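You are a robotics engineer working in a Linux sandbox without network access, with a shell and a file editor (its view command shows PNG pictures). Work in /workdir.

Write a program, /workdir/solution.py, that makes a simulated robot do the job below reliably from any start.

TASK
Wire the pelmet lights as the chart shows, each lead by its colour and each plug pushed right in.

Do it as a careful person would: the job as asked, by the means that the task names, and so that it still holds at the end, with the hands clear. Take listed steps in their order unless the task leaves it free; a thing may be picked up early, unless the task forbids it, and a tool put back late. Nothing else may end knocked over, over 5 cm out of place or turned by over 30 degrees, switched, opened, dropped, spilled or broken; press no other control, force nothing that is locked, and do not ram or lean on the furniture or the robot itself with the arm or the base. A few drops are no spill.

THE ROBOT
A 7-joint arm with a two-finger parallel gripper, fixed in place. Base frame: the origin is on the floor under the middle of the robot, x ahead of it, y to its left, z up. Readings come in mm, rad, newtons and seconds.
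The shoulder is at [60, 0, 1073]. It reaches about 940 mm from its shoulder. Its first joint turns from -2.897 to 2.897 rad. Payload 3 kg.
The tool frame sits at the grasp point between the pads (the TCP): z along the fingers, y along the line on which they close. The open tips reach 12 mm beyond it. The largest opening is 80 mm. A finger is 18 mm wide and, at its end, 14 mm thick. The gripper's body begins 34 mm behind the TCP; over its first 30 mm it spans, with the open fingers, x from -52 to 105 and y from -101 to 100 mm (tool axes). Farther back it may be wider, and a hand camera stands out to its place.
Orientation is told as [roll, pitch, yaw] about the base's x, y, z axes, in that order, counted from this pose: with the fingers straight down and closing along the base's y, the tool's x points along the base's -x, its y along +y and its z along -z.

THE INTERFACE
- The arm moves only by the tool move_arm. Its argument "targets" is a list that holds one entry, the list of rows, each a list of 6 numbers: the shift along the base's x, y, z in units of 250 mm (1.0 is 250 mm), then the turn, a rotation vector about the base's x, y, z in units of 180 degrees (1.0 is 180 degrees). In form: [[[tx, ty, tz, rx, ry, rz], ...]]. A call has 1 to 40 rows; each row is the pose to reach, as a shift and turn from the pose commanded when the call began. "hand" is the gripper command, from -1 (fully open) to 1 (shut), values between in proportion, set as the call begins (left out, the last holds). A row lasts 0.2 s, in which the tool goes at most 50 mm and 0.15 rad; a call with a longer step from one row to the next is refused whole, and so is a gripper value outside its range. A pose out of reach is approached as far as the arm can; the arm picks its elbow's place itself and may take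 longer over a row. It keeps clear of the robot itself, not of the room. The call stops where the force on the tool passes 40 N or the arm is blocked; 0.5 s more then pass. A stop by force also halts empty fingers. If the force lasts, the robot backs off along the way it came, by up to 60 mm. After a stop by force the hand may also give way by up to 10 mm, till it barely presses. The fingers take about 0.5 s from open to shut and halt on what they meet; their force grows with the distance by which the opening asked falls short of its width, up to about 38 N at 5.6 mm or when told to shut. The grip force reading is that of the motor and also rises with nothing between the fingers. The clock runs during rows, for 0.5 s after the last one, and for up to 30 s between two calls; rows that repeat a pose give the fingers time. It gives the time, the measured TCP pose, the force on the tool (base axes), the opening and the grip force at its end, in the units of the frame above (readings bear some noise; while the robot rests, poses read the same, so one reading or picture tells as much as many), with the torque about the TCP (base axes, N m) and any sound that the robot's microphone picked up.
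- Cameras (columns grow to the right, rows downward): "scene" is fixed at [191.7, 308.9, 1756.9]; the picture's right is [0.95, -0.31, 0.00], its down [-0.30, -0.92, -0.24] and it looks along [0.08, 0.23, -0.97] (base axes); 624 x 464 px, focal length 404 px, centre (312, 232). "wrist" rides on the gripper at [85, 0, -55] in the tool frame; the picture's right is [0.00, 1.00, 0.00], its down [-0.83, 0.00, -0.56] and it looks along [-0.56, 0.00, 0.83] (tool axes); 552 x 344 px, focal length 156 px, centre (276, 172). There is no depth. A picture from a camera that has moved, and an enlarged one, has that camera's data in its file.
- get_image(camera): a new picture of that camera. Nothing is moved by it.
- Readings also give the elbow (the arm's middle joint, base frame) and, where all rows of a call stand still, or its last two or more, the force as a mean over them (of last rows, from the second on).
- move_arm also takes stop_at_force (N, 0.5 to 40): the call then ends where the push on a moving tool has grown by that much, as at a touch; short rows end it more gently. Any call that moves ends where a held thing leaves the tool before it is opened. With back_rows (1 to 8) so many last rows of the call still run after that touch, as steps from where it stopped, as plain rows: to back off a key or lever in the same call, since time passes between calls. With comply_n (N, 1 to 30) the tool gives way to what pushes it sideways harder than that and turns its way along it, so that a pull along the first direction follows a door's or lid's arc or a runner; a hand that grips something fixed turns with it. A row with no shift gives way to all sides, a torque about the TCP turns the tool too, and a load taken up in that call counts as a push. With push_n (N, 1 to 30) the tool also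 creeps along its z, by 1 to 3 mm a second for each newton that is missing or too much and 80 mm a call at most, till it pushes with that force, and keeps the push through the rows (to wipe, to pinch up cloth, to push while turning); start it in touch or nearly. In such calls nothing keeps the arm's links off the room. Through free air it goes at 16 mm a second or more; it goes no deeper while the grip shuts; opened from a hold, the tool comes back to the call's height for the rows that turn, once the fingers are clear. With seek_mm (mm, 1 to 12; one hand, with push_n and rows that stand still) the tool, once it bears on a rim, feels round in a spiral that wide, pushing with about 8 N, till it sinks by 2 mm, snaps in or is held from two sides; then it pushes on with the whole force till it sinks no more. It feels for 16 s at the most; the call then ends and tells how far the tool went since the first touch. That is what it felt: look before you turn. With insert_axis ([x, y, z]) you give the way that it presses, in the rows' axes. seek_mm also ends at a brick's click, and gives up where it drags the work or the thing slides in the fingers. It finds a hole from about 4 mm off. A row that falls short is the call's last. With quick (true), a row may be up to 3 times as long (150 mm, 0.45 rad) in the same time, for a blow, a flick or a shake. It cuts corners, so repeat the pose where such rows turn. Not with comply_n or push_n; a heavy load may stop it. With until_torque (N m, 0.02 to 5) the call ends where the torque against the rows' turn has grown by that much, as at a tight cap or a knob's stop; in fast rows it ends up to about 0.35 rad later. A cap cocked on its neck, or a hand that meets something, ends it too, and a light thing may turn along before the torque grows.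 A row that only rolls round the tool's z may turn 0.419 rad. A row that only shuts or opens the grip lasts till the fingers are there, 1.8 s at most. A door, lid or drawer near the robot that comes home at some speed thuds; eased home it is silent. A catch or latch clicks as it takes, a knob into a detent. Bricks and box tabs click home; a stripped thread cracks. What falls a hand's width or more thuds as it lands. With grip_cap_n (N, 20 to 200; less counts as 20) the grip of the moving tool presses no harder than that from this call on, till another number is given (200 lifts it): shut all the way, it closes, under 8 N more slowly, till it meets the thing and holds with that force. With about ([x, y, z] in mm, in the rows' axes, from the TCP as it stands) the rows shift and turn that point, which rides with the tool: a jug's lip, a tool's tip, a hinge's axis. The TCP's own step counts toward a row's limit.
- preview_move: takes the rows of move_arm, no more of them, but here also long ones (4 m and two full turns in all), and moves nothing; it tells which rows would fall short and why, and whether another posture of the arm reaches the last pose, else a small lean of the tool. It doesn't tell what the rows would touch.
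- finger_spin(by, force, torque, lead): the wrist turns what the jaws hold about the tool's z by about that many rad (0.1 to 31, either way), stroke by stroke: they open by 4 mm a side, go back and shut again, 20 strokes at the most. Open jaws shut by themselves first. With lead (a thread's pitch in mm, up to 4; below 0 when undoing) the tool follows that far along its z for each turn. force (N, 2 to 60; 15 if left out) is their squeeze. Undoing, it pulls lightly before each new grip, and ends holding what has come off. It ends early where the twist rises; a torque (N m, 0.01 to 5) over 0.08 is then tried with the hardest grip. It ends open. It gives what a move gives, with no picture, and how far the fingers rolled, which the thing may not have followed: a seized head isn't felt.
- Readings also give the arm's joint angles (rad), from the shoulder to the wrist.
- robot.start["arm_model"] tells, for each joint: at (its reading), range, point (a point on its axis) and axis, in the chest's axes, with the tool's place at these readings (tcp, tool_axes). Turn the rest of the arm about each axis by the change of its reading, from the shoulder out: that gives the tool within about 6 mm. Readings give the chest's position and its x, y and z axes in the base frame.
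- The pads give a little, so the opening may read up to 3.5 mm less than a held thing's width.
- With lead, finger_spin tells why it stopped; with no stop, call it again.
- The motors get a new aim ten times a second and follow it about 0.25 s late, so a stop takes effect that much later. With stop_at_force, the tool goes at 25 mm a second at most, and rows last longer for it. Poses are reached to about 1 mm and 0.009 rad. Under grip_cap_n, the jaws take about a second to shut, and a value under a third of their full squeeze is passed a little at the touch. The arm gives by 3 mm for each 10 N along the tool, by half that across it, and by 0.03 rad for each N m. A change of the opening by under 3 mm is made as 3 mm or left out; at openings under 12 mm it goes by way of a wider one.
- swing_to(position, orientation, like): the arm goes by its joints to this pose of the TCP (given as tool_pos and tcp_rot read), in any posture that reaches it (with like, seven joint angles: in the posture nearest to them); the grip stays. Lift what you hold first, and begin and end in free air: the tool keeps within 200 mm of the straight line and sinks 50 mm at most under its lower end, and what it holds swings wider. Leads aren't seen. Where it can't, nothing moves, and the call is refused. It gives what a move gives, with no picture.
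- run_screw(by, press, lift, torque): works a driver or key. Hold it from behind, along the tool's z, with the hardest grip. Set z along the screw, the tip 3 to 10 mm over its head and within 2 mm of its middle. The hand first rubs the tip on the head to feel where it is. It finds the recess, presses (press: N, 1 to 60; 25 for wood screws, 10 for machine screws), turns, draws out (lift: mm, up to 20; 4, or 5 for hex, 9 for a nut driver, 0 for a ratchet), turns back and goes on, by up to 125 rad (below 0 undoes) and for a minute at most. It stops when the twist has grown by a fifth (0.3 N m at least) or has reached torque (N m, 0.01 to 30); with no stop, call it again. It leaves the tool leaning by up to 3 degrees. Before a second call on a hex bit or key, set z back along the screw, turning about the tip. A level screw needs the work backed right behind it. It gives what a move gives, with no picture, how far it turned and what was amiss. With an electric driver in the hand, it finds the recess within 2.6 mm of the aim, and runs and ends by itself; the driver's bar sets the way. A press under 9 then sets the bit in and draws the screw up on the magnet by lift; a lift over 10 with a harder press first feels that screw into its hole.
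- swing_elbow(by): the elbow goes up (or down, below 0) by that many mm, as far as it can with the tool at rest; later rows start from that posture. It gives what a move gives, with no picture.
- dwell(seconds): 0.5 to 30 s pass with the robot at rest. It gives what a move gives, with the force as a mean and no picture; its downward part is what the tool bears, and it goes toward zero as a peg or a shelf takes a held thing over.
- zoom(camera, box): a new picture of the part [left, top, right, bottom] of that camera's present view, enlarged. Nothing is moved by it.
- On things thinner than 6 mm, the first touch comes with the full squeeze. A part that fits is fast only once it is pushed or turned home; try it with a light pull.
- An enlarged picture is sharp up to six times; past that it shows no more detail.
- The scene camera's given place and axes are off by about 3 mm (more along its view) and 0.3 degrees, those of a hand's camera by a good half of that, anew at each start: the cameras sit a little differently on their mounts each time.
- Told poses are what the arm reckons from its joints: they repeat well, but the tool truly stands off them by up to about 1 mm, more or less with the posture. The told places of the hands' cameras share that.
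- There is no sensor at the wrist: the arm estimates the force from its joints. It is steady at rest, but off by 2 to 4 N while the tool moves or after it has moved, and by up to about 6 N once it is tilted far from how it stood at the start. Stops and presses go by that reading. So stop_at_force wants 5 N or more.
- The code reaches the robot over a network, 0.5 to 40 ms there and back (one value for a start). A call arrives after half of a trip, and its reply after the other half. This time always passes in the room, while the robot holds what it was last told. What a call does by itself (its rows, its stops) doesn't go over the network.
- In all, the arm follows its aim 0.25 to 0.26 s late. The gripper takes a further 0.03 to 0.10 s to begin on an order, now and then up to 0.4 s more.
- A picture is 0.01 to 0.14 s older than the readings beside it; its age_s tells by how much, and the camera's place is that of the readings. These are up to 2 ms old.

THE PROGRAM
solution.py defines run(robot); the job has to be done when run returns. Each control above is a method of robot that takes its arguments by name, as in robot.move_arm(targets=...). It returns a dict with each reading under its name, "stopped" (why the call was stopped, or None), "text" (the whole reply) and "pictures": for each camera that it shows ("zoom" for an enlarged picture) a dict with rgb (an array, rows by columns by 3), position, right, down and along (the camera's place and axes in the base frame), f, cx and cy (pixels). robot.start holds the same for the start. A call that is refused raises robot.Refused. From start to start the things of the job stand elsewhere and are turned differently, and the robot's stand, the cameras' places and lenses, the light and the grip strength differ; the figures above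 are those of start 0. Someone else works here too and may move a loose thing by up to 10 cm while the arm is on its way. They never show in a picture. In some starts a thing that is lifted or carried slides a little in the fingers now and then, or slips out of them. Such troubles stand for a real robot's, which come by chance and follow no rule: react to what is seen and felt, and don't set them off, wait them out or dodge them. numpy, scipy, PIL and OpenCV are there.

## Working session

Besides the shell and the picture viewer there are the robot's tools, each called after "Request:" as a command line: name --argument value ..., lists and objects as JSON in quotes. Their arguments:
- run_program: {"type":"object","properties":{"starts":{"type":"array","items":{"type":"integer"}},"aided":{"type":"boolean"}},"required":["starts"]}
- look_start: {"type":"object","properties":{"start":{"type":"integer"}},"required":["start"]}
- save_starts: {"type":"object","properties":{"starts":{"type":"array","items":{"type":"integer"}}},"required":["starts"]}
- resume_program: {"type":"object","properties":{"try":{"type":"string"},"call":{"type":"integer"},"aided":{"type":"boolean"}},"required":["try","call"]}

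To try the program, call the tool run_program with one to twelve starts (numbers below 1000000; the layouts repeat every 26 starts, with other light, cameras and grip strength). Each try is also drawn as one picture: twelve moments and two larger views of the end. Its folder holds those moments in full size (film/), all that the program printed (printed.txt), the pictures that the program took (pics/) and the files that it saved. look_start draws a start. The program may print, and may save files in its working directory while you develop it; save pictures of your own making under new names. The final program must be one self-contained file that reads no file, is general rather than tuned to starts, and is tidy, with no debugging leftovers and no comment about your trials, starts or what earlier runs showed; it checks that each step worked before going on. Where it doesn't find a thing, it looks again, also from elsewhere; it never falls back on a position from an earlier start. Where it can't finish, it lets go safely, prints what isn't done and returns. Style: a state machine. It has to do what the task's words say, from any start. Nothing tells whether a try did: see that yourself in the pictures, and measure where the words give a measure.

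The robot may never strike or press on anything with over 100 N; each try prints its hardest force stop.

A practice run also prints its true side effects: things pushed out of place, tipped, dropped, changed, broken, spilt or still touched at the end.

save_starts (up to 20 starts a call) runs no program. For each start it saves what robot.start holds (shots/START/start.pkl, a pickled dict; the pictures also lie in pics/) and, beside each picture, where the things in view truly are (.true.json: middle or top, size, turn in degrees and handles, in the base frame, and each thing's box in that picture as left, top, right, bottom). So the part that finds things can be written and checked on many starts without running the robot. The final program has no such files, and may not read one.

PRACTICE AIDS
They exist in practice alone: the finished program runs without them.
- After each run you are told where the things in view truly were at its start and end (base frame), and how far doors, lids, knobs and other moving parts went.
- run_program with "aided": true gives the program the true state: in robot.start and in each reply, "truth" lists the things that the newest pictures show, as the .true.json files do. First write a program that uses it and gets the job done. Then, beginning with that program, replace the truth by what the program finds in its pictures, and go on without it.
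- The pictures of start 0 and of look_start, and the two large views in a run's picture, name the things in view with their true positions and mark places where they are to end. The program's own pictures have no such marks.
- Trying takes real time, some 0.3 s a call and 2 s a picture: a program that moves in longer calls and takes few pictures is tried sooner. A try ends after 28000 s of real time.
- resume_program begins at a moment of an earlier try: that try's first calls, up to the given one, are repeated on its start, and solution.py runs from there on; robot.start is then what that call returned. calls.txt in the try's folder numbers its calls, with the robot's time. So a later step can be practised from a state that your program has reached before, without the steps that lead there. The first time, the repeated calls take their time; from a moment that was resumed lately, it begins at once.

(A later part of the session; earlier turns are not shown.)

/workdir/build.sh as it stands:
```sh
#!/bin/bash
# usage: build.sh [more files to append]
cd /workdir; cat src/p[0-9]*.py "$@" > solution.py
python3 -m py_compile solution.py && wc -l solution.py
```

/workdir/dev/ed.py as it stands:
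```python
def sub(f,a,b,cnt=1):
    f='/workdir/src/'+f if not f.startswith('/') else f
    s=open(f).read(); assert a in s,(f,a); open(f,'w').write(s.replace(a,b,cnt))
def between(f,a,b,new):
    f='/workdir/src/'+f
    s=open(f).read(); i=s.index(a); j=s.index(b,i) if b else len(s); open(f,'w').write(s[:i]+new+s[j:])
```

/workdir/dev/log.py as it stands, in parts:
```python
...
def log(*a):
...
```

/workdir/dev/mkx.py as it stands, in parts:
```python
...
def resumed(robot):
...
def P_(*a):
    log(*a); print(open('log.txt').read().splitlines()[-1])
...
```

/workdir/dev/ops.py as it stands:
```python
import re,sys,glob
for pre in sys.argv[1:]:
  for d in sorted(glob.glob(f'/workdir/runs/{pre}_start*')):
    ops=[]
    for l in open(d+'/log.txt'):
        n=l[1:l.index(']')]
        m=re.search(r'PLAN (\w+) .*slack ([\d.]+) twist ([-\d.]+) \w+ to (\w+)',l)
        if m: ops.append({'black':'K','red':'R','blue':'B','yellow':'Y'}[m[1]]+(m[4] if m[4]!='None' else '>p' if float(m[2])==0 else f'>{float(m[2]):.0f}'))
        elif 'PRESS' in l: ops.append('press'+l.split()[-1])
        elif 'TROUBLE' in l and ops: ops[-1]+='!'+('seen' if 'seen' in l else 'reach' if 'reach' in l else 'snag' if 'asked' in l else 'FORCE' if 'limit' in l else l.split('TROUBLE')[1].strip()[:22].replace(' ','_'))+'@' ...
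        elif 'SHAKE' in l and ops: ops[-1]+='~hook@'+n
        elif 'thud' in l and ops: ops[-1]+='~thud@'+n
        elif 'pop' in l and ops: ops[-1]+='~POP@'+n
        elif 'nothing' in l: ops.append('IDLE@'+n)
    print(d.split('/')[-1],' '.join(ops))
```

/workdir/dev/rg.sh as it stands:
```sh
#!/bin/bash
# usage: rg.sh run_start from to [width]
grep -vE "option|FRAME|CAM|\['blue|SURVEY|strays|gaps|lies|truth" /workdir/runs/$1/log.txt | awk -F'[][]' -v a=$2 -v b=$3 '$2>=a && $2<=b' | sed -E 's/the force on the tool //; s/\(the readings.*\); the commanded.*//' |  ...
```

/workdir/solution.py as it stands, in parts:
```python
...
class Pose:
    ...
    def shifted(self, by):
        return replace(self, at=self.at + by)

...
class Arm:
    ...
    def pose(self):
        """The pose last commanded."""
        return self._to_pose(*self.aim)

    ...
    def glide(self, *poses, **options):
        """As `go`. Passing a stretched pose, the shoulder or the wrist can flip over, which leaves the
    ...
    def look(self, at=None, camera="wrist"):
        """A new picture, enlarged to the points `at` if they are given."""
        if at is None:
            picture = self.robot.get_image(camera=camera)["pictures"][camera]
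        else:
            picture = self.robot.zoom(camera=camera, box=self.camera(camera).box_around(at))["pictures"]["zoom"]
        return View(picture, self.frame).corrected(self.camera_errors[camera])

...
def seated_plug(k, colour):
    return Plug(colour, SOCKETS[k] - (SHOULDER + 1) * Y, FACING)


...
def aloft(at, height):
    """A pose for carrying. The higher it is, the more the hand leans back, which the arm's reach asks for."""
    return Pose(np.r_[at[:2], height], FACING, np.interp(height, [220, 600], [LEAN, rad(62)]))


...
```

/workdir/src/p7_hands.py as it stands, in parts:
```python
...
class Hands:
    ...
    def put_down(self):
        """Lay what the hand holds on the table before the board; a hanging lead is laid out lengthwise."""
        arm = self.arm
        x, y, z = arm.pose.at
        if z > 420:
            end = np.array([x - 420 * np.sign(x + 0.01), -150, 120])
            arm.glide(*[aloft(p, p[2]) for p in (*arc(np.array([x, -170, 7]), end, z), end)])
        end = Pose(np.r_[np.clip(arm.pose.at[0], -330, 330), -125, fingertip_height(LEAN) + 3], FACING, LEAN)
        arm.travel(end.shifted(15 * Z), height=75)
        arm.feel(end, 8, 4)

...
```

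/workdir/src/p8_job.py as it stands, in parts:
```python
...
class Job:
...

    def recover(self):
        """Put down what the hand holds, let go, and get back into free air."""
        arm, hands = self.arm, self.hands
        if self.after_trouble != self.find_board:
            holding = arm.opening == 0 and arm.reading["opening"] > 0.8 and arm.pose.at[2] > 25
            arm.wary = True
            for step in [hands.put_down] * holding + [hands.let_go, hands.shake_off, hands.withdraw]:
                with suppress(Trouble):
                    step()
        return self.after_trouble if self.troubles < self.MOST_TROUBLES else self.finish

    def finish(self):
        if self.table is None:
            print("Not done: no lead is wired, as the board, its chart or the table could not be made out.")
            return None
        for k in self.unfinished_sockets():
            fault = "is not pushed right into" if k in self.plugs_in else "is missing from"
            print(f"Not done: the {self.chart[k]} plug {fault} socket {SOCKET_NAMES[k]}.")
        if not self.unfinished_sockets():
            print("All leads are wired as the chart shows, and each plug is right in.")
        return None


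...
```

View /workdir/dev/m0.png

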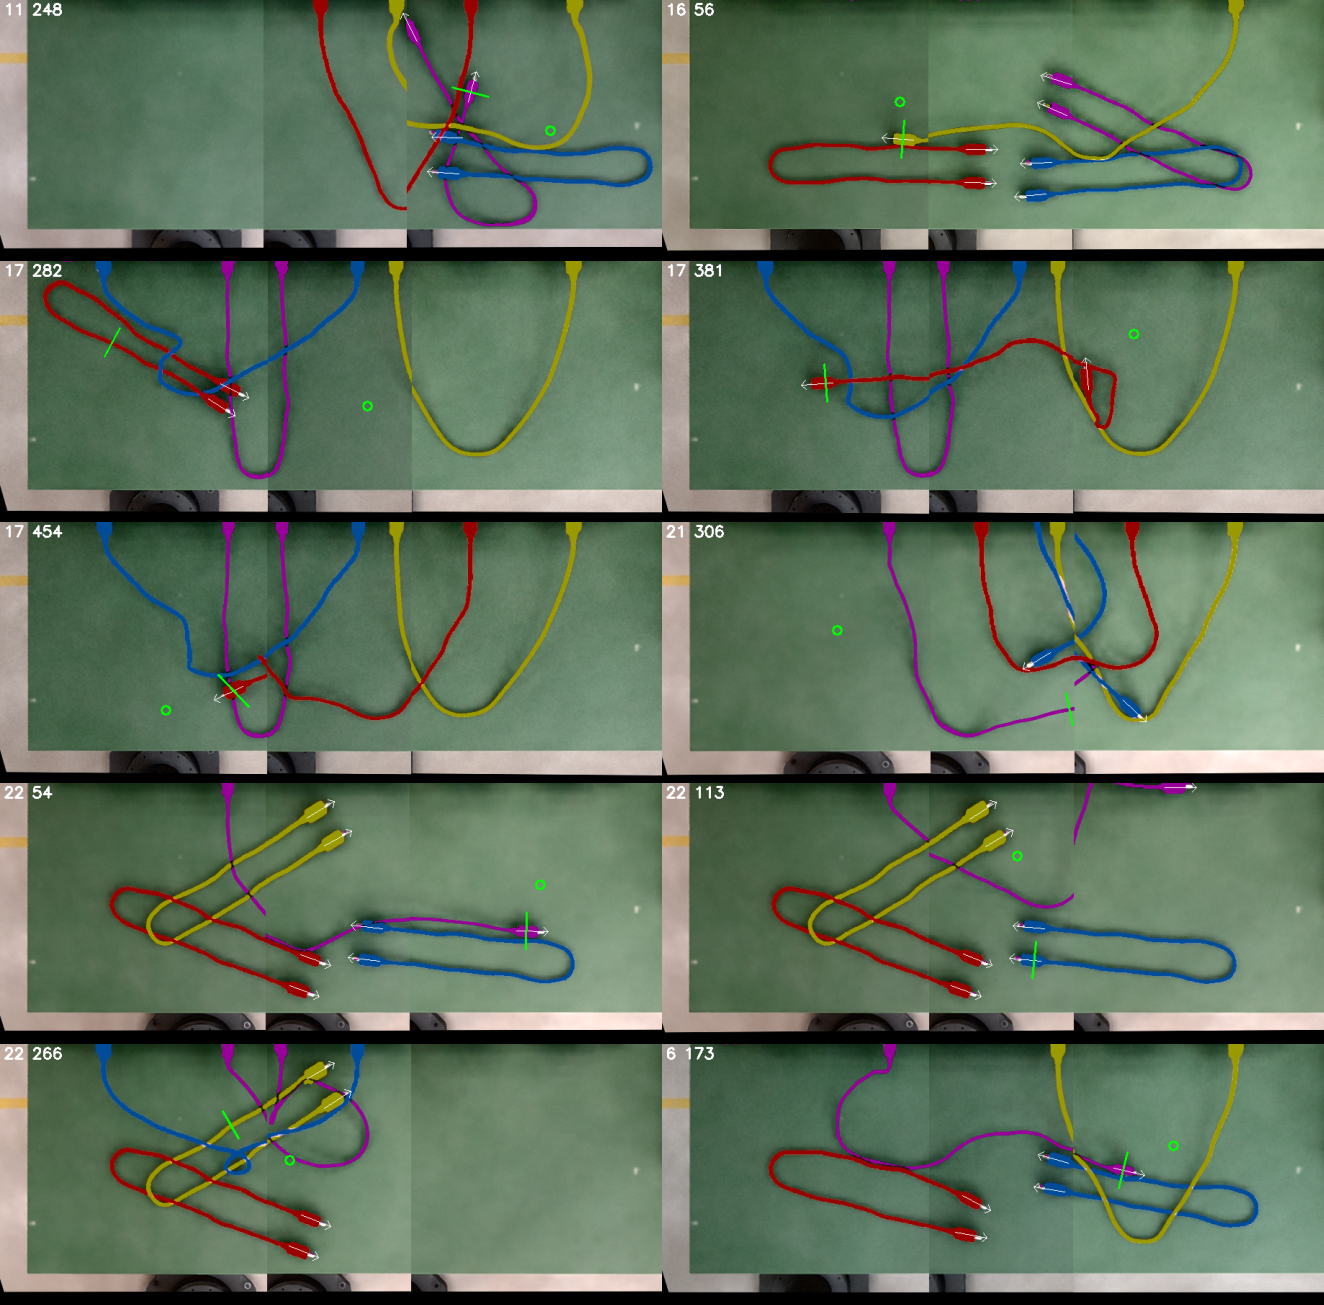

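```bash
cd /workdir && sed -n 90,97p runs/027_start11/calls.txt; sed -n 90,97p runs/027_start11/joints.txt | cut -c1-60; cat > dev/e1.py <<'E'

def run(robot):
    job=resumed(robot); a=job.arm
    for k in (5,7): job.plugs_in[k]=seated_plug(k,'yellow')
    job.pressed_home={5,7}; job.after_trouble=job.survey
    a.wary=True
    P_('at',a.pose,a.reading['opening'],a.reading['force'])
    try:
        a.glide(a.pose.shifted(-45*Y+8*Z), a.pose.shifted(-45*Y+75*Z), aloft(np.array([100,-170]),280), aloft(np.array([100,-170]),600))
    except Trouble as t: P_('stop',t,a.pose,a.reading['force'])
    a.look(camera='wrist')
    state=job.recover
    for n in range(7):
        P_('state',state.__name__,a.pose,a.reading['force'])
        try: state=state()
        except Trouble as t:
            P_('TROUBLE',t); state=job.recover
        if state==job.choose or state==job.press_home: break
    print(open('log.txt').read())
E
python3 dev/mkx.py 027_start11 dev/e1.py; python3 -c "import ast;ast.parse(open('/workdir/solution.py').read())"
```

```text
90 174.2 s move_arm
91 174.3 s zoom
92 175.6 s move_arm
93 178.1 s move_arm
94 179.4 s move_arm
95 191.5 s move_arm
96 201.0 s move_arm
97 202.6 s move_arm
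90 move_arm real 353 cpu 10 sim 174.2 [-0.88, 0.761, -0.562,
91 zoom real 354 cpu 10 sim None None
92 move_arm real 355 cpu 10 sim 175.6 [-1.019, 0.744, -0.463
93 move_arm real 362 cpu 10 sim 178.1 [-1.042, 0.796, -0.436
94 move_arm real 368 cpu 10 sim 179.4 [-1.042, 0.796, -0.436
95 move_arm real 438 cpu 10 sim 191.5 [-0.953, 0.321, -0.717
96 move_arm real 500 cpu 10 sim 201.0 [-1.122, 0.784, -0.471
97 move_arm real 509 cpu 10 sim 202.6 [-1.136, 0.817, -0.452
1781 solution.py
```

Request:
resume_program --try "027_start11" --call 94 --aided true

```text
start 11: the program crashed; ended at 193 s after 4 calls; force stops 0; side effects: pl black lead a is still touched; pl yellow lead is still touched; picture: runs/028_start11/film.png
truly, at the start (base frame, mm): black lead middle [43.0, -705.0, 743.0]; black plug middle [175.0, -617.0, 747.0], turned 143.0 degrees; black plug middle [195.0, -658.0, 747.0], turned -63.0 degrees; red lead middle [272.0, -230.0, 742.0]; red plug middle [219.0, -381.0, 747.0], turned 163.0 degrees; red plug middle [264.0, -389.0, 747.0], turned 164.0 degrees; blue lead middle [-83.0, -676.0, 743.0]; blue plug middle [19.0, -554.0, 747.0], turned 123.0 degrees; blue plug middle [50.0, -589.0, 747.0], turned 137.0 degrees; yellow lead middle [337.0, -398.0, 743.0]; yellow plug middle [239.0, -528.0, 747.0], turned 79.0 degrees; yellow plug middle [283.0, -539.0, 747.0], turned 78.0 degrees; wiring chart middle [413.0, -731.0, 1013.0], turned -135.0 degrees
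truly, at the end (base frame, mm): black lead middle [34.0, -567.0, 782.0]; black plug middle [128.0, -575.0, 901.0], turned -34.0 degrees; black plug middle [197.0, -657.0, 747.0], turned -123.0 degrees; red lead middle [272.0, -230.0, 742.0]; red plug middle [219.0, -381.0, 747.0], turned 163.0 degrees; red plug middle [264.0, -389.0, 747.0], turned 164.0 degrees; blue lead middle [-88.0, -673.0, 743.0]; blue plug middle [-1.0, -537.0, 747.0], turned 166.0 degrees; blue plug middle [49.0, -588.0, 747.0], turned -7.0 degrees; yellow lead middle [83.0, -634.0, 856.0]; yellow plug middle [60.0, -816.0, 790.0], turned -111.0 degrees; yellow plug middle [230.0, -646.0, 791.0], turned 135.0 degrees; wiring chart middle [413.0, -731.0, 1013.0], turned -135.0 degrees; heart board middle [-113.0, -940.0, 824.0], turned -135.0 degrees
[1] at (89.6,-76.5,14.9 h125 l26 r-0) 13.30 [0.7, 0.2, 0.2]
[3] stop stopped in row 8: the force on the tool changed by as much as was asked; the commanded pose now lies on the row's line, as far along as the tool got (93.8,-140.9,165.9 h111 l28 r-0) [0.5, -0.8, -0.1]
[4] state recover (93.8,-140.9,165.9 h111 l28 r-0) [0.5, -0.8, -0.1]
Traceback (most recent call last):
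  File "solution.py", line 1777, in run
    try: state=state()
               ~~~~~^^
  File "solution.py", line 1641, in recover
    for step in [hands.put_down] * holding + [hands.let_go, hands.shake_off, hands.withdraw]:
                ~~~~~~~~~~~~~~~~~^~~~~~~~~
TypeError: can't multiply sequence by non-int of type 'numpy.bool'
```

```bash
cd /workdir && python3 - <<'E'
exec(open('/workdir/dev/ed.py').read())
between('p8_job.py','    def recover','    def finish','''    def recover(self):
        """Put down what the hand holds, let go, and get back into free air."""
        arm, hands = self.arm, self.hands
        if self.after_trouble != self.find_board:
            arm.wary = True
            for step in (hands.put_down, hands.let_go, hands.shake_off, hands.withdraw):
                with suppress(Trouble):
                    step()
        return self.after_trouble if self.troubles < self.MOST_TROUBLES else self.finish

''')
sub('p7_hands.py','''        x, y, z = arm.pose.at
        if z > 420:''','''        x, y, z = arm.pose.at
        if arm.opening > 0 or arm.reading["opening"] < 0.8 or z < 25:
            return
        if z > 420:''')
E
python3 dev/mkx.py 027_start11 dev/e1.py
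```

```text
1782 solution.py
```

Request:
resume_program --try "027_start11" --call 94 --aided true

```text
start 11: the program ran to its end; ended at 246 s after 18 calls; force stops 0; side effects: none; picture: runs/029_start11/film.png
truly, at the start (base frame, mm): black lead middle [43.0, -705.0, 743.0]; black plug middle [175.0, -617.0, 747.0], turned 143.0 degrees; black plug middle [195.0, -658.0, 747.0], turned -63.0 degrees; red lead middle [272.0, -230.0, 742.0]; red plug middle [219.0, -381.0, 747.0], turned 163.0 degrees; red plug middle [264.0, -389.0, 747.0], turned 164.0 degrees; blue lead middle [-83.0, -676.0, 743.0]; blue plug middle [19.0, -554.0, 747.0], turned 123.0 degrees; blue plug middle [50.0, -589.0, 747.0], turned 137.0 degrees; yellow lead middle [337.0, -398.0, 743.0]; yellow plug middle [239.0, -528.0, 747.0], turned 79.0 degrees; yellow plug middle [283.0, -539.0, 747.0], turned 78.0 degrees; wiring chart middle [413.0, -731.0, 1013.0], turned -135.0 degrees
truly, at the end (base frame, mm): black lead middle [29.0, -572.0, 745.0]; black plug middle [141.0, -588.0, 747.0], turned -176.0 degrees; black plug middle [196.0, -657.0, 747.0], turned -132.0 degrees; red lead middle [272.0, -230.0, 742.0]; red plug middle [219.0, -381.0, 747.0], turned 163.0 degrees; red plug middle [264.0, -389.0, 747.0], turned 164.0 degrees; blue lead middle [-88.0, -673.0, 743.0]; blue plug middle [-6.0, -533.0, 747.0], turned 139.0 degrees; blue plug middle [49.0, -588.0, 747.0], turned 37.0 degrees; yellow lead middle [58.0, -623.0, 779.0]; yellow plug middle [60.0, -816.0, 790.0], turned -143.0 degrees; yellow plug middle [230.0, -646.0, 791.0], turned 132.0 degrees; wiring chart middle [413.0, -731.0, 1013.0], turned -135.0 degrees
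[1] at (89.6,-76.5,14.9 h125 l26 r-0) 13.30 [0.7, 0.2, 0.2]
[3] stop stopped in row 8: the force on the tool changed by as much as was asked; the commanded pose now lies on the row's line, as far along as the tool got (93.8,-140.9,165.9 h111 l28 r-0) [0.5, -0.8, -0.1]
[4] state recover (93.8,-140.9,165.9 h111 l28 r-0) [0.5, -0.8, -0.1]
[12] state survey (93.6,-170.2,290.1 h90 l32 r0) [2.2, -0.5, -0.1]
[1] at (89.6,-76.5,14.9 h125 l26 r-0) 13.30 [0.7, 0.2, 0.2]
[3] stop stopped in row 8: the force on the tool changed by as much as was asked; the commanded pose now lies on the row's line, as far along as the tool got (93.8,-140.9,165.9 h111 l28 r-0) [0.5, -0.8, -0.1]
[4] state recover (93.8,-140.9,165.9 h111 l28 r-0) [0.5, -0.8, -0.1]
[12] state survey (93.6,-170.2,290.1 h90 l32 r0) [2.2, -0.5, -0.1]
[14]    true gaps {5: 0.0, 7: 0.2}
[16]    true gaps {5: 0.0, 7: 0.2}
[18]    true gaps {5: 0.0, 7: 0.2}
[18] SURVEY 1 black(91.2,-117.3,7.0 h85 p0.0) black(100.9,-30.9,7.0 h119 p0.0) red(-110.0,-209.7,7.0 h35 p0.0) red(-135.4,-171.9,7.0 h36 p0.0) blue(156.1,-262.1,7.0 h-174 p-0.0) blue(155.3,-183.7,7.0 h178 p-0.0)
[18] gaps {0: None, 1: None, 2: None, 3: None, 4: None, 5: np.float64(0.0), 6: None, 7: np.float64(0.0)}
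[18] strays 3
```

```bash
cd /workdir && ./build.sh dev/log.py && python3 -m pyflakes solution.py 2>/dev/null | head
```

```text
1741 solution.py
```

Request:
run_program --starts '[0,4,7,8,9,12,13,14,18,19,20,23]' --aided true

```text
start 0: the program ran to its end; ended at 1421 s after 449 calls; force stops 1, the hardest at 40 N; side effects: none; picture: runs/030_start0/film.png
truly, at the start (base frame, mm): black lead middle [561.0, 509.0, 743.0]; black plug middle [402.0, 521.0, 747.0], turned -76.0 degrees; black plug middle [412.0, 566.0, 747.0], turned 79.0 degrees; red lead middle [63.0, 521.0, 744.0]; red plug middle [187.0, 413.0, 747.0], turned 171.0 degrees; red plug middle [203.0, 457.0, 747.0], turned -40.0 degrees; blue lead middle [458.0, 397.0, 743.0]; blue plug middle [303.0, 363.0, 747.0], turned -95.0 degrees; blue plug middle [300.0, 409.0, 747.0], turned -80.0 degrees; yellow lead middle [169.0, 506.0, 743.0]; yellow plug middle [324.0, 538.0, 747.0], turned 108.0 degrees; yellow plug middle [310.0, 582.0, 747.0], turned 115.0 degrees
truly, at the end (base frame, mm): black lead middle [221.0, 468.0, 758.0]; black plug middle [165.0, 620.0, 790.0], turned 78.0 degrees; black plug middle [256.0, 620.0, 789.0], turned 85.0 degrees; red lead middle [390.0, 483.0, 781.0]; red plug middle [510.0, 620.0, 790.0], turned 94.0 degrees; red plug middle [302.0, 620.0, 790.0], turned 180.0 degrees; blue lead middle [179.0, 489.0, 762.0]; blue plug middle [15.0, 620.0, 790.0], turned 50.0 degrees; blue plug middle [348.0, 620.0, 790.0], turned 72.0 degrees; yellow lead middle [515.0, 493.0, 762.0]; yellow plug middle [394.0, 620.0, 790.0], turned 180.0 degrees; yellow plug middle [635.0, 620.0, 790.0], turned -126.0 degrees; wiring chart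 middle [321.0, 805.0, 1013.0], turned -1.0 degrees; heart board middle [845.0, 525.0, 824.0], turned 0.0 degrees; fir board middle [845.0, 465.0, 824.0], turned 0.0 degrees; heart board middle [845.0, 585.0, 824.0], turned 0.0 degrees
All leads are wired as the chart shows, and each plug is right in.

start 4: the program ran to its end; ended at 1219 s after 387 calls; force stops 0; side effects: none; picture: runs/030_start4/film.png
truly, at the start (base frame, mm): black lead middle [584.0, 570.0, 743.0]; black plug middle [443.0, 523.0, 747.0], turned -132.0 degrees; black plug middle [421.0, 564.0, 747.0], turned -171.0 degrees; red lead middle [113.0, 516.0, 743.0]; red plug middle [244.0, 425.0, 747.0], turned 75.0 degrees; red plug middle [264.0, 466.0, 747.0], turned -115.0 degrees; blue lead middle [579.0, 418.0, 743.0]; blue plug middle [420.0, 425.0, 747.0], turned -110.0 degrees; blue plug middle [429.0, 470.0, 747.0], turned -95.0 degrees; yellow lead middle [132.0, 643.0, 743.0]; yellow plug middle [240.0, 526.0, 747.0], turned -132.0 degrees; yellow plug middle [269.0, 562.0, 747.0], turned 74.0 degrees
truly, at the end (base frame, mm): black lead middle [184.0, 470.0, 759.0]; black plug middle [165.0, 620.0, 790.0], turned 122.0 degrees; black plug middle [256.0, 620.0, 790.0], turned 107.0 degrees; red lead middle [427.0, 479.0, 759.0]; red plug middle [510.0, 620.0, 790.0], turned 180.0 degrees; red plug middle [302.0, 620.0, 790.0], turned 126.0 degrees; blue lead middle [185.0, 492.0, 763.0]; blue plug middle [348.0, 620.0, 790.0], turned -31.0 degrees; blue plug middle [15.0, 620.0, 790.0], turned 13.0 degrees; yellow lead middle [514.0, 476.0, 759.0]; yellow plug middle [635.0, 620.0, 790.0], turned -61.0 degrees; yellow plug middle [394.0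, 620.0, 790.0], turned -83.0 degrees; wiring chart middle [325.0, 809.0, 1013.0], turned 0.0 degrees; heart board middle [845.0, 525.0, 824.0], turned 0.0 degrees; fir board middle [845.0, 465.0, 824.0], turned 0.0 degrees; heart board middle [845.0, 585.0, 824.0], turned 0.0 degrees
All leads are wired as the chart shows, and each plug is right in.

start 7: the program ran to its end; ended at 2095 s after 662 calls; force stops 0; side effects: none; picture: runs/030_start7/film.png
truly, at the start (base frame, mm): black lead middle [583.0, 584.0, 743.0]; black plug middle [435.0, 572.0, 747.0], turned -127.0 degrees; black plug middle [423.0, 616.0, 747.0], turned -180.0 degrees; red lead middle [29.0, 509.0, 743.0]; red plug middle [171.0, 439.0, 747.0], turned -72.0 degrees; red plug middle [187.0, 482.0, 747.0], turned -121.0 degrees; blue lead middle [509.0, 485.0, 742.0]; blue plug middle [366.0, 526.0, 747.0], turned -168.0 degrees; blue plug middle [371.0, 572.0, 747.0], turned 136.0 degrees; yellow lead middle [15.0, 561.0, 744.0]; yellow plug middle [171.0, 574.0, 747.0], turned 89.0 degrees; yellow plug middle [166.0, 619.0, 747.0], turned 116.0 degrees
truly, at the end (base frame, mm): black lead middle [201.0, 468.0, 759.0]; black plug middle [165.0, 619.0, 789.0], turned 94.0 degrees; black plug middle [256.0, 620.0, 790.0], turned 70.0 degrees; red lead middle [385.0, 499.0, 762.0]; red plug middle [302.0, 620.0, 790.0], turned -72.0 degrees; red plug middle [510.0, 619.0, 790.0], turned -80.0 degrees; blue lead middle [174.0, 492.0, 760.0]; blue plug middle [15.0, 619.0, 790.0], turned 42.0 degrees; blue plug middle [348.0, 619.0, 789.0], turned 98.0 degrees; yellow lead middle [449.0, 506.0, 772.0]; yellow plug middle [634.0, 619.0, 790.0], turned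 -174.0 degrees; yellow plug middle [394.0, 619.0, 790.0], turned 179.0 degrees; wiring chart middle [325.0, 809.0, 1013.0], turned 0.0 degrees
All leads are wired as the chart shows, and each plug is right in.

start 8: the program ran to its end; ended at 1134 s after 379 calls; force stops 0; side effects: none; picture: runs/030_start8/film.png
truly, at the start (base frame, mm): black lead middle [535.0, 571.0, 743.0]; black plug middle [391.0, 503.0, 747.0], turned -46.0 degrees; black plug middle [378.0, 547.0, 747.0], turned 109.0 degrees; red lead middle [74.0, 322.0, 743.0]; red plug middle [232.0, 360.0, 747.0], turned -159.0 degrees; red plug middle [212.0, 392.0, 747.0], turned 23.0 degrees; blue lead middle [519.0, 283.0, 740.0]; blue plug middle [362.0, 311.0, 747.0], turned 41.0 degrees; blue plug middle [377.0, 354.0, 747.0], turned 70.0 degrees; yellow lead middle [113.0, 391.0, 744.0]; yellow plug middle [246.0, 481.0, 747.0], turned 0.0 degrees; yellow plug middle [215.0, 507.0, 747.0], turned -68.0 degrees; wiring chart middle [325.0, 759.0, 1013.0], turned 0.0 degrees
truly, at the end (base frame, mm): black lead middle [237.0, 420.0, 758.0]; black plug middle [165.0, 570.0, 790.0], turned 91.0 degrees; black plug middle [256.0, 570.0, 790.0], turned 82.0 degrees; red lead middle [402.0, 424.0, 756.0]; red plug middle [510.0, 570.0, 790.0], turned -85.0 degrees; red plug middle [302.0, 570.0, 790.0], turned -62.0 degrees; blue lead middle [185.0, 440.0, 761.0]; blue plug middle [15.0, 570.0, 790.0], turned 67.0 degrees; blue plug middle [348.0, 570.0, 790.0], turned -110.0 degrees; yellow lead middle [501.0, 430.0, 764.0]; yellow plug middle [394.0, 570.0, 790.0], turned 14.0 degrees; yellow plug middle [635.0, 570.0, 790.0], turned 0.0 degrees;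 wiring chart middle [325.0, 759.0, 1013.0], turned 0.0 degrees
All leads are wired as the chart shows, and each plug is right in.

start 9: the program ran to its end; ended at 1463 s after 477 calls; force stops 0; side effects: none; picture: runs/030_start9/film.png
truly, at the start (base frame, mm): black lead middle [605.0, 591.0, 743.0]; black plug middle [446.0, 605.0, 747.0], turned -76.0 degrees; black plug middle [456.0, 650.0, 747.0], turned 78.0 degrees; red lead middle [0.0, 471.0, 744.0]; red plug middle [157.0, 437.0, 747.0], turned 144.0 degrees; red plug middle [158.0, 484.0, 747.0], turned -2.0 degrees; blue lead middle [463.0, 458.0, 743.0]; blue plug middle [316.0, 397.0, 747.0], turned -85.0 degrees; blue plug middle [305.0, 442.0, 747.0], turned -70.0 degrees; yellow lead middle [101.0, 516.0, 743.0]; yellow plug middle [250.0, 578.0, 747.0], turned 132.0 degrees; yellow plug middle [223.0, 615.0, 747.0], turned 124.0 degrees; wiring chart middle [325.0, 809.0, 1013.0], turned 0.0 degrees
truly, at the end (base frame, mm): black lead middle [207.0, 467.0, 758.0]; black plug middle [165.0, 620.0, 790.0], turned 112.0 degrees; black plug middle [256.0, 620.0, 790.0], turned 87.0 degrees; red lead middle [363.0, 505.0, 781.0]; red plug middle [302.0, 619.0, 789.0], turned 0.0 degrees; red plug middle [510.0, 620.0, 790.0], turned 142.0 degrees; blue lead middle [182.0, 493.0, 761.0]; blue plug middle [348.0, 620.0, 790.0], turned -69.0 degrees; blue plug middle [15.0, 620.0, 790.0], turned 39.0 degrees; yellow lead middle [518.0, 508.0, 764.0]; yellow plug middle [635.0, 620.0, 790.0], turned -63.0 degrees; yellow plug middle [394.0, 620.0, 790.0], turned 95.0 degrees; wiring chart middle [325.0, 809.0, 1013.0], turned 0.0 degrees; heart board middle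 [845.0, 525.0, 824.0], turned 0.0 degrees; fir board middle [845.0, 465.0, 824.0], turned 0.0 degrees; heart board middle [845.0, 585.0, 824.0], turned 0.0 degrees
All leads are wired as the chart shows, and each plug is right in.

start 12: the program ran to its end; ended at 1040 s after 338 calls; force stops 0; side effects: none; picture: runs/030_start12/film.png
truly, at the start (base frame, mm): black lead middle [551.0, 633.0, 743.0]; black plug middle [404.0, 660.0, 747.0], turned -164.0 degrees; black plug middle [405.0, 706.0, 747.0], turned 160.0 degrees; red lead middle [19.0, 541.0, 743.0]; red plug middle [159.0, 466.0, 747.0], turned 82.0 degrees; red plug middle [175.0, 509.0, 747.0], turned -115.0 degrees; blue lead middle [476.0, 484.0, 743.0]; blue plug middle [323.0, 441.0, 747.0], turned -92.0 degrees; blue plug middle [317.0, 487.0, 747.0], turned -77.0 degrees; yellow lead middle [199.0, 536.0, 743.0]; yellow plug middle [356.0, 524.0, 747.0], turned -167.0 degrees; yellow plug middle [353.0, 570.0, 747.0], turned -177.0 degrees
truly, at the end (base frame, mm): black lead middle [203.0, 571.0, 761.0]; black plug middle [206.0, 670.0, 790.0], turned -79.0 degrees; black plug middle [115.0, 670.0, 790.0], turned -180.0 degrees; red lead middle [346.0, 530.0, 774.0]; red plug middle [252.0, 670.0, 790.0], turned 82.0 degrees; red plug middle [460.0, 670.0, 790.0], turned 132.0 degrees; blue lead middle [133.0, 540.0, 760.0]; blue plug middle [-35.0, 670.0, 790.0], turned 91.0 degrees; blue plug middle [298.0, 669.0, 789.0], turned 180.0 degrees; yellow lead middle [483.0, 561.0, 765.0]; yellow plug middle [585.0, 670.0, 790.0], turned -174.0 degrees; yellow plug middle [344.0, 670.0, 790.0], turned -89.0 degrees; wiring chart middle [275.0,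 859.0, 1013.0], turned 0.0 degrees; heart board middle [795.0, 575.0, 824.0], turned 0.0 degrees; fir board middle [795.0, 515.0, 824.0], turned 0.0 degrees; heart board middle [795.0, 635.0, 824.0], turned 0.0 degrees
All leads are wired as the chart shows, and each plug is right in.

start 13: the program ran to its end; ended at 1270 s after 404 calls; force stops 0; side effects: none; picture: runs/030_start13/film.png
truly, at the start (base frame, mm): black lead middle [595.0, 549.0, 743.0]; black plug middle [438.0, 576.0, 747.0], turned -81.0 degrees; black plug middle [452.0, 619.0, 747.0], turned 74.0 degrees; red lead middle [126.0, 441.0, 743.0]; red plug middle [269.0, 372.0, 747.0], turned -5.0 degrees; red plug middle [284.0, 415.0, 747.0], turned -164.0 degrees; blue lead middle [580.0, 360.0, 742.0]; blue plug middle [434.0, 423.0, 747.0], turned 64.0 degrees; blue plug middle [458.0, 463.0, 747.0], turned 54.0 degrees; yellow lead middle [106.0, 535.0, 743.0]; yellow plug middle [265.0, 529.0, 747.0], turned -138.0 degrees; yellow plug middle [260.0, 574.0, 747.0], turned 32.0 degrees
truly, at the end (base frame, mm): black lead middle [272.0, 517.0, 762.0]; black plug middle [256.0, 620.0, 790.0], turned 142.0 degrees; black plug middle [165.0, 620.0, 790.0], turned 139.0 degrees; red lead middle [410.0, 471.0, 761.0]; red plug middle [510.0, 620.0, 790.0], turned -68.0 degrees; red plug middle [302.0, 620.0, 790.0], turned -1.0 degrees; blue lead middle [185.0, 491.0, 760.0]; blue plug middle [348.0, 620.0, 790.0], turned -109.0 degrees; blue plug middle [15.0, 619.0, 789.0], turned 52.0 degrees; yellow lead middle [514.0, 476.0, 759.0]; yellow plug middle [635.0, 620.0, 790.0], turned -65.0 degrees; yellow plug middle [394.0, 620.0, 790.0], turned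 -80.0 degrees; wiring chart middle [318.0, 802.0, 1013.0], turned 0.0 degrees; heart board middle [845.0, 525.0, 824.0], turned 0.0 degrees; fir board middle [845.0, 465.0, 824.0], turned 0.0 degrees; heart board middle [845.0, 585.0, 824.0], turned 0.0 degrees
All leads are wired as the chart shows, and each plug is right in.

start 14: the program ran to its end; ended at 1341 s after 431 calls; force stops 1, the hardest at 40 N; side effects: none; picture: runs/030_start14/film.png
truly, at the start (base frame, mm): black lead middle [706.0, 280.0, 743.0]; black plug middle [570.0, 354.0, 747.0], turned -31.0 degrees; black plug middle [593.0, 394.0, 747.0], turned 152.0 degrees; red lead middle [216.0, 500.0, 743.0]; red plug middle [322.0, 380.0, 747.0], turned 61.0 degrees; red plug middle [351.0, 415.0, 747.0], turned -129.0 degrees; blue lead middle [557.0, 310.0, 743.0]; blue plug middle [399.0, 333.0, 747.0], turned -103.0 degrees; blue plug middle [413.0, 377.0, 747.0], turned -80.0 degrees; yellow lead middle [287.0, 656.0, 743.0]; yellow plug middle [399.0, 558.0, 747.0], turned 127.0 degrees; yellow plug middle [435.0, 588.0, 747.0], turned 131.0 degrees
truly, at the end (base frame, mm): black lead middle [338.0, 480.0, 757.0]; black plug middle [478.0, 540.0, 790.0], turned 17.0 degrees; black plug middle [413.0, 604.0, 790.0], turned 136.0 degrees; red lead middle [497.0, 320.0, 767.0]; red plug middle [657.0, 361.0, 790.0], turned -161.0 degrees; red plug middle [510.0, 508.0, 790.0], turned 69.0 degrees; blue lead middle [352.0, 520.0, 768.0]; blue plug middle [542.0, 475.0, 790.0], turned -102.0 degrees; blue plug middle [307.0, 710.0, 791.0], turned 54.0 degrees; yellow lead middle [591.0, 244.0, 765.0]; yellow plug middle [745.0, 272.0, 790.0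], turned -136.0 degrees; yellow plug middle [575.0, 443.0, 791.0], turned -134.0 degrees; wiring chart middle [660.0, 625.0, 1013.0], turned -45.0 degrees
All leads are wired as the chart shows, and each plug is right in.

start 18: the program ran to its end; ended at 1087 s after 360 calls; force stops 0; side effects: none; picture: runs/030_start18/film.png
truly, at the start (base frame, mm): black lead middle [593.0, 571.0, 743.0]; black plug middle [450.0, 530.0, 747.0], turned -133.0 degrees; black plug middle [430.0, 571.0, 747.0], turned -173.0 degrees; red lead middle [93.0, 389.0, 743.0]; red plug middle [262.0, 385.0, 747.0], turned -175.0 degrees; red plug middle [236.0, 427.0, 747.0], turned -136.0 degrees; blue lead middle [533.0, 437.0, 743.0]; blue plug middle [385.0, 380.0, 747.0], turned -86.0 degrees; blue plug middle [374.0, 425.0, 747.0], turned -72.0 degrees; yellow lead middle [77.0, 479.0, 743.0]; yellow plug middle [216.0, 558.0, 747.0], turned 17.0 degrees; yellow plug middle [187.0, 593.0, 747.0], turned 128.0 degrees
truly, at the end (base frame, mm): black lead middle [188.0, 468.0, 764.0]; black plug middle [165.0, 620.0, 790.0], turned 116.0 degrees; black plug middle [256.0, 620.0, 790.0], turned 180.0 degrees; red lead middle [408.0, 471.0, 760.0]; red plug middle [510.0, 620.0, 790.0], turned -79.0 degrees; red plug middle [302.0, 620.0, 791.0], turned 84.0 degrees; blue lead middle [181.0, 490.0, 760.0]; blue plug middle [15.0, 620.0, 790.0], turned 32.0 degrees; blue plug middle [348.0, 620.0, 790.0], turned 159.0 degrees; yellow lead middle [532.0, 484.0, 760.0]; yellow plug middle [635.0, 620.0, 790.0], turned -58.0 degrees; yellow plug middle [394.0, 620.0, 790.0], turned 158.0 degrees; wiring chart middle [319.0, 805.0, 1013.0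], turned 0.0 degrees; heart board middle [845.0, 525.0, 824.0], turned 0.0 degrees; fir board middle [845.0, 465.0, 824.0], turned 0.0 degrees; heart board middle [845.0, 585.0, 824.0], turned 0.0 degrees
All leads are wired as the chart shows, and each plug is right in.

start 19: the program ran to its end; ended at 1678 s after 509 calls; force stops 1, the hardest at 40 N; side effects: none; picture: runs/030_start19/film.png
truly, at the start (base frame, mm): black lead middle [575.0, 449.0, 744.0]; black plug middle [436.0, 535.0, 747.0], turned -18.0 degrees; black plug middle [470.0, 560.0, 747.0], turned -53.0 degrees; red lead middle [122.0, 346.0, 743.0]; red plug middle [281.0, 354.0, 747.0], turned 113.0 degrees; red plug middle [272.0, 399.0, 747.0], turned -77.0 degrees; blue lead middle [577.0, 456.0, 744.0]; blue plug middle [413.0, 440.0, 747.0], turned -7.0 degrees; blue plug middle [427.0, 477.0, 747.0], turned -3.0 degrees; yellow lead middle [166.0, 577.0, 743.0]; yellow plug middle [311.0, 510.0, 747.0], turned -109.0 degrees; yellow plug middle [324.0, 554.0, 747.0], turned 97.0 degrees
truly, at the end (base frame, mm): black lead middle [258.0, 419.0, 783.0]; black plug middle [215.0, 569.0, 789.0], turned -45.0 degrees; black plug middle [306.0, 569.0, 789.0], turned 0.0 degrees; red lead middle [468.0, 423.0, 763.0]; red plug middle [352.0, 570.0, 790.0], turned 0.0 degrees; red plug middle [560.0, 570.0, 790.0], turned -180.0 degrees; blue lead middle [232.0, 440.0, 759.0]; blue plug middle [65.0, 570.0, 790.0], turned 68.0 degrees; blue plug middle [398.0, 570.0, 790.0], turned 73.0 degrees; yellow lead middle [579.0, 444.0, 768.0]; yellow plug middle [685.0, 570.0, 790.0], turned -175.0 degrees; yellow plug middle [444.0, 570.0, 790.0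], turned 180.0 degrees; wiring chart middle [375.0, 759.0, 1013.0], turned 0.0 degrees
All leads are wired as the chart shows, and each plug is right in.

start 20: the program ran to its end; ended at 1476 s after 491 calls; force stops 0; side effects: none; picture: runs/030_start20/film.png
truly, at the start (base frame, mm): black lead middle [539.0, 608.0, 743.0]; black plug middle [387.0, 657.0, 747.0], turned -19.0 degrees; black plug middle [407.0, 698.0, 747.0], turned -178.0 degrees; red lead middle [38.0, 545.0, 743.0]; red plug middle [179.0, 470.0, 747.0], turned 82.0 degrees; red plug middle [194.0, 513.0, 747.0], turned -108.0 degrees; blue lead middle [461.0, 576.0, 744.0]; blue plug middle [308.0, 537.0, 747.0], turned -91.0 degrees; blue plug middle [303.0, 580.0, 747.0], turned -112.0 degrees; yellow lead middle [19.0, 650.0, 743.0]; yellow plug middle [168.0, 608.0, 747.0], turned 171.0 degrees; yellow plug middle [179.0, 652.0, 747.0], turned 165.0 degrees
truly, at the end (base frame, mm): black lead middle [197.0, 566.0, 759.0]; black plug middle [115.0, 670.0, 790.0], turned -27.0 degrees; black plug middle [206.0, 670.0, 790.0], turned 0.0 degrees; red lead middle [357.0, 526.0, 767.0]; red plug middle [252.0, 670.0, 790.0], turned 0.0 degrees; red plug middle [460.0, 670.0, 790.0], turned 144.0 degrees; blue lead middle [138.0, 541.0, 759.0]; blue plug middle [-35.0, 670.0, 790.0], turned 55.0 degrees; blue plug middle [297.0, 669.0, 789.0], turned 94.0 degrees; yellow lead middle [461.0, 546.0, 770.0]; yellow plug middle [585.0, 670.0, 790.0], turned 179.0 degrees; yellow plug middle [344.0, 670.0, 790.0], turned 89.0 degrees; wiring chart middle [275.0, 859.0, 1013.0], turned 0.0 degrees; heart board middle [795.0, 575.0, 824.0], turned 0.0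 degrees; fir board middle [795.0, 515.0, 824.0], turned 0.0 degrees; heart board middle [795.0, 635.0, 824.0], turned 0.0 degrees
All leads are wired as the chart shows, and each plug is right in.

start 23: the program ran to its end; ended at 1278 s after 431 calls; force stops 0; side effects: none; picture: runs/030_start23/film.png
truly, at the start (base frame, mm): black lead middle [749.0, 25.0, 743.0]; black plug middle [693.0, 175.0, 747.0], turned 103.0 degrees; black plug middle [738.0, 184.0, 747.0], turned -40.0 degrees; red lead middle [340.0, 273.0, 743.0]; red plug middle [432.0, 142.0, 747.0], turned 55.0 degrees; red plug middle [465.0, 174.0, 747.0], turned -136.0 degrees; blue lead middle [630.0, -8.0, 743.0]; blue plug middle [494.0, 73.0, 747.0], turned -75.0 degrees; blue plug middle [522.0, 110.0, 747.0], turned 156.0 degrees; yellow lead middle [424.0, 427.0, 743.0]; yellow plug middle [504.0, 289.0, 747.0], turned -144.0 degrees; yellow plug middle [540.0, 318.0, 747.0], turned 61.0 degrees
truly, at the end (base frame, mm): black lead middle [441.0, 219.0, 758.0]; black plug middle [519.0, 357.0, 790.0], turned 24.0 degrees; black plug middle [584.0, 293.0, 790.0], turned 29.0 degrees; red lead middle [594.0, 75.0, 765.0]; red plug middle [616.0, 260.0, 790.0], turned 69.0 degrees; red plug middle [763.0, 113.0, 790.0], turned 135.0 degrees; blue lead middle [438.0, 253.0, 762.0]; blue plug middle [413.0, 463.0, 790.0], turned 48.0 degrees; blue plug middle [649.0, 227.0, 790.0], turned 67.0 degrees; yellow lead middle [690.0, 26.0, 776.0]; yellow plug middle [852.0, 24.0, 790.0], turned -91.0 degrees; yellow plug middle [681.0, 195.0, 790.0], turned -153.0 degrees; wiring chart middle [763.0, 386.0, 1013.0], turned -45.0 degrees; heart board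 middle [933.0, -191.0, 824.0], turned -45.0 degrees; fir board middle [891.0, -233.0, 824.0], turned -45.0 degrees; heart board middle [976.0, -148.0, 824.0], turned -45.0 degrees
All leads are wired as the chart shows, and each plug is right in.
```

```bash
cd /workdir; sed -i "s/else '>p' if float(m\[2\])==0/else ('>P' if 'raised' in l else '>p') if float(m[2])==0/" dev/ops.py; python3 dev/ops.py 030; cat > dev/tg.py <<'E'
import re,sys,glob
for pre in sys.argv[1:]:
  for d in sorted(glob.glob(f'/workdir/runs/{pre}_start*')):
    g={};mx={}
    for l in open(d+'/log.txt'):
        if 'true gaps' in l:
            n=eval(l.split('true gaps')[1]); g.update(n)
            for k,v in n.items(): mx[k]=max(mx.get(k,-9),v)
    print(d.split('/')[-1],[g.get(k) for k in range(8)],'max',max(mx.values()) if mx else None, open(d+'/joints.txt').read().splitlines()[-1].split()[3])
E
python3 dev/tg.py 030; grep -H -E "limit|JOLT" runs/030_start*/log.txt | cut -c1-170
```

```text
030_start0 K1 K>p K2 B>42 B0 B4 Y>108~hook@219 Y7 Y>p Y5 R>30!a_finger_came_down_on_@323 R>P R6 R>P R3
030_start12 K>90~hook@46 B0 B4 K1 K2 Y7 Y5 R>P R6 R3
030_start13 Y7 Y>42 Y5 K>54 K1 K>102~hook@188 K2 B>P R>42 B0 B4 R6 R3
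030_start14 Y>162~hook@46 K>P K2 K1 R>p R6!the_arm_fell_short@182 R6 R3 Y>P B4 B0 Y7 Y5
030_start18 K>p B0 B4 K1 K2 Y>114~hook@195 Y7 Y5 R>P R6 R3
030_start19 Y>p K>66 K1 K2 Y>p Y>P R>P B>54 B0 B>42 B4 R6 R3 Y>90~hook@415 Y7 Y>60 Y5
030_start20 Y>p K>114~hook@62 B0 B4 Y>288~hook@156 Y7 Y5 K1 K>42!the_fingers_shut_to_0_@273 K>P!the_fingers_shut_to_18@293 K>54!the_fingers_shut_to_0_@314 K>P!seen@331 K>42!the_fingers_shut_to_0_@352 K2 R>54 R6 R3
030_start23 K>66 Y>42 K1 K>P!reach@99 K>48!the_fingers_shut_to_0_@120 K>P K2 B0 B4 Y7 Y5 R>p R6 R3!the_fingers_shut_to_18@390 R3
030_start4 Y>p K1 K>P K2 B0 B>42 B4 R>54 Y7 Y5 R6 R3
030_start7 K>p Y>42 Y7 Y5 K1!the_plug_does_not_snap@172 R>p K1~hook@249 K>P K2 R>P R6 R3 B0 B>P!the_fingers_shut_to_18@444 B>54!snag@467 B>66!seen@487 B>P!snag@509 B>P!seen@526 B>P!seen@541 B>P!seen@556 B>30!a_finger_came_down_on_@576 B>90~hook@605 B4!seen@619 B4
030_start8 K>p K1 K2 Y>60 R>42 R6 R3 Y7 Y5 B0 B>p B4
030_start9 K>66 K1 K2 B0 B4 Y>114~hook@193 Y7 Y5 R>P!seen@267 R>42!the_fingers_shut_to_0_@288 R>54 R6 R3!seen@371 R3!seen@389 R>42!the_fingers_shut_to_0_@410 R>30 R3
030_start0 [0.9, 0.8, 0.7, 0.7, 0.7, 0.6, 0.5, 0.5] max 0.9 3792
030_start12 [0.1, 0.0, -0.0, -0.1, 0.9, -0.1, -0.2, -0.3] max 0.9 3020
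030_start13 [1.4, 0.0, -0.2, -0.3, -0.4, -0.5, -0.8, -1.1] max 1.4 3315
030_start14 [-0.4, -0.4, -1.1, -1.1, -0.4, -1.2, -1.2, -0.5] max -0.4 3746
030_start18 [-1.3, -1.3, -1.3, -1.3, -1.3, -1.3, -1.3, -1.4] max -1.3 3133
030_start19 [-0.4, 0.7, 0.8, -0.2, -0.1, -0.1, -0.0, 0.1] max 0.8 4743
030_start20 [-0.2, -0.1, 0.0, 0.0, 1.1, 0.1, 0.2, 0.4] max 1.1 3567
030_start23 [1.7, 1.7, 1.0, 1.7, 1.7, 1.7, 1.7, 1.7] max 1.7 3099
030_start4 [-0.2, -0.2, -0.2, -0.2, -0.2, -0.2, -0.2, -0.2] max -0.2 3365
030_start7 [1.7, 1.6, 0.6, 0.5, 1.5, 1.5, 1.5, 1.4] max 1.7 4780
030_start8 [0.2, 0.3, 0.4, 0.4, 0.4, 0.4, 0.5, 0.6] max 0.6 3127
030_start9 [-0.5, -0.5, -0.4, 0.6, -0.4, -0.4, -0.3, -0.3] max 0.6 3444
runs/030_start0/log.txt:[117]    < stopped in row 9: the force on the tool passed its limit at 40 N (the  [] [-0.5, -0.7, 0.5]
runs/030_start14/log.txt:[44]    < stopped in row 35: the force on the tool passed its limit at 40 N (the [] [-0.2, 1.1, 1.4]
runs/030_start19/log.txt:[29]    < stopped in row 2: the force on the tool passed its limit at 40 N (the  [] [-1.8, 0.4, 0.6]
```

```bash
cd /workdir && dev/rg.sh 030_start0 108 120 150; echo; dev/rg.sh 030_start14 20 47 150; echo; dev/rg.sh 030_start19 20 32 150; echo; dev/rg.sh 030_start7 135 175 150
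```

```text
[109] spot [40.0, -250.0, 7.0] 180.00 hang 42.00 shift True
[109] PLAN blue (19.9,-275.2,12.0 h-170 l0 r0) slack 42.00 twist 0.00 False to None 
[115] cable off by [-0.3, 1.8, 5.0] 1
[117]    < stopped in row 9: passed its limit at 40 N (the  [] [-0.5, -0.7, 0.5]
[118] shut 2.70 -1.60

[21] spot [340.0, -190.0, 7.0] 0.00 hang 441.00 shift False
[21] PLAN yellow (-287.9,-96.8,14.7 h-152 l-25 r0) slack 162.00 twist 0.00 True to None 
[27] cable off by [1.1, -2.0, 1.3] 1
[30] shut 2.40 -1.25
[31] SWING (-258.5,-132.3,211.7 h129 l12 r0) [0.175, 0.609, 1.131, 2.04, -0.761, 0.735, 0.244] [1.2, 0.3, 0.0, 2.1, 0.1, 0.6, -0.3]
[36] SWING (145.4,-176.7,477.3 h90 l50 r0) [1.475, -0.703, -0.911, 2.44, -0.815, 0.375, 0.3] [0.6, -0.4, -0.0, 2.5, 0.5, 0.3, -0.7]
[44]    < stopped in row 35: passed its limit at 40 N (the [] [-0.2, 1.1, 1.4]
[46] SHAKE

[21] spot [-40.0, -130.0, 7.0] 15.00 hang 0.00 shift True
[21] PLAN yellow (-60.5,-76.1,13.6 h131 l25 r0) slack 0.00 twist -35.00 True to None 
[24] hover yellow(-63.3,-74.9,9.0 h-11 p-10.0) 0.86 2.62
[26] hover yellow(-64.0,-73.7,7.0 h-15 p0.0) 0.83 2.38
[29]    < stopped in row 2: passed its limit at 40 N (the  [] [-1.8, 0.4, 0.6]
[29] shut 13.00 1.38

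[148] held (5.0,-0.0,-7.8 h0 p13.4) tip [28.3, -0.0, -2.2] hole [-0.2, 0.0, 0.2]
[150] pressed 22 False [-0.0, -1.8, -0.6] 12.72
[155] held (5.0,0.1,-7.9 h0 p12.3) tip [28.4, 0.1, -2.7] hole [-0.3, 0.0, -0.0]
[157] pressed 22 False [-0.0, -0.9, -0.4] 12.89
[162] held (5.0,-0.2,-8.4 h0 p14.5) tip [28.2, -0.2, -2.4] hole [-0.1, 0.0, -0.1]
[164] pressed 22 False [0.0, -0.0, 0.8] 12.89
[169] held (5.0,-0.0,-9.1 h0 p12.6) tip [28.4, -0.0, -3.9] hole [-0.3, 0.0, -0.2]
[171] pressed 22 False [0.2, -2.2, -0.5] 15.41
[172] TROUBLE the plug does not snap in
```

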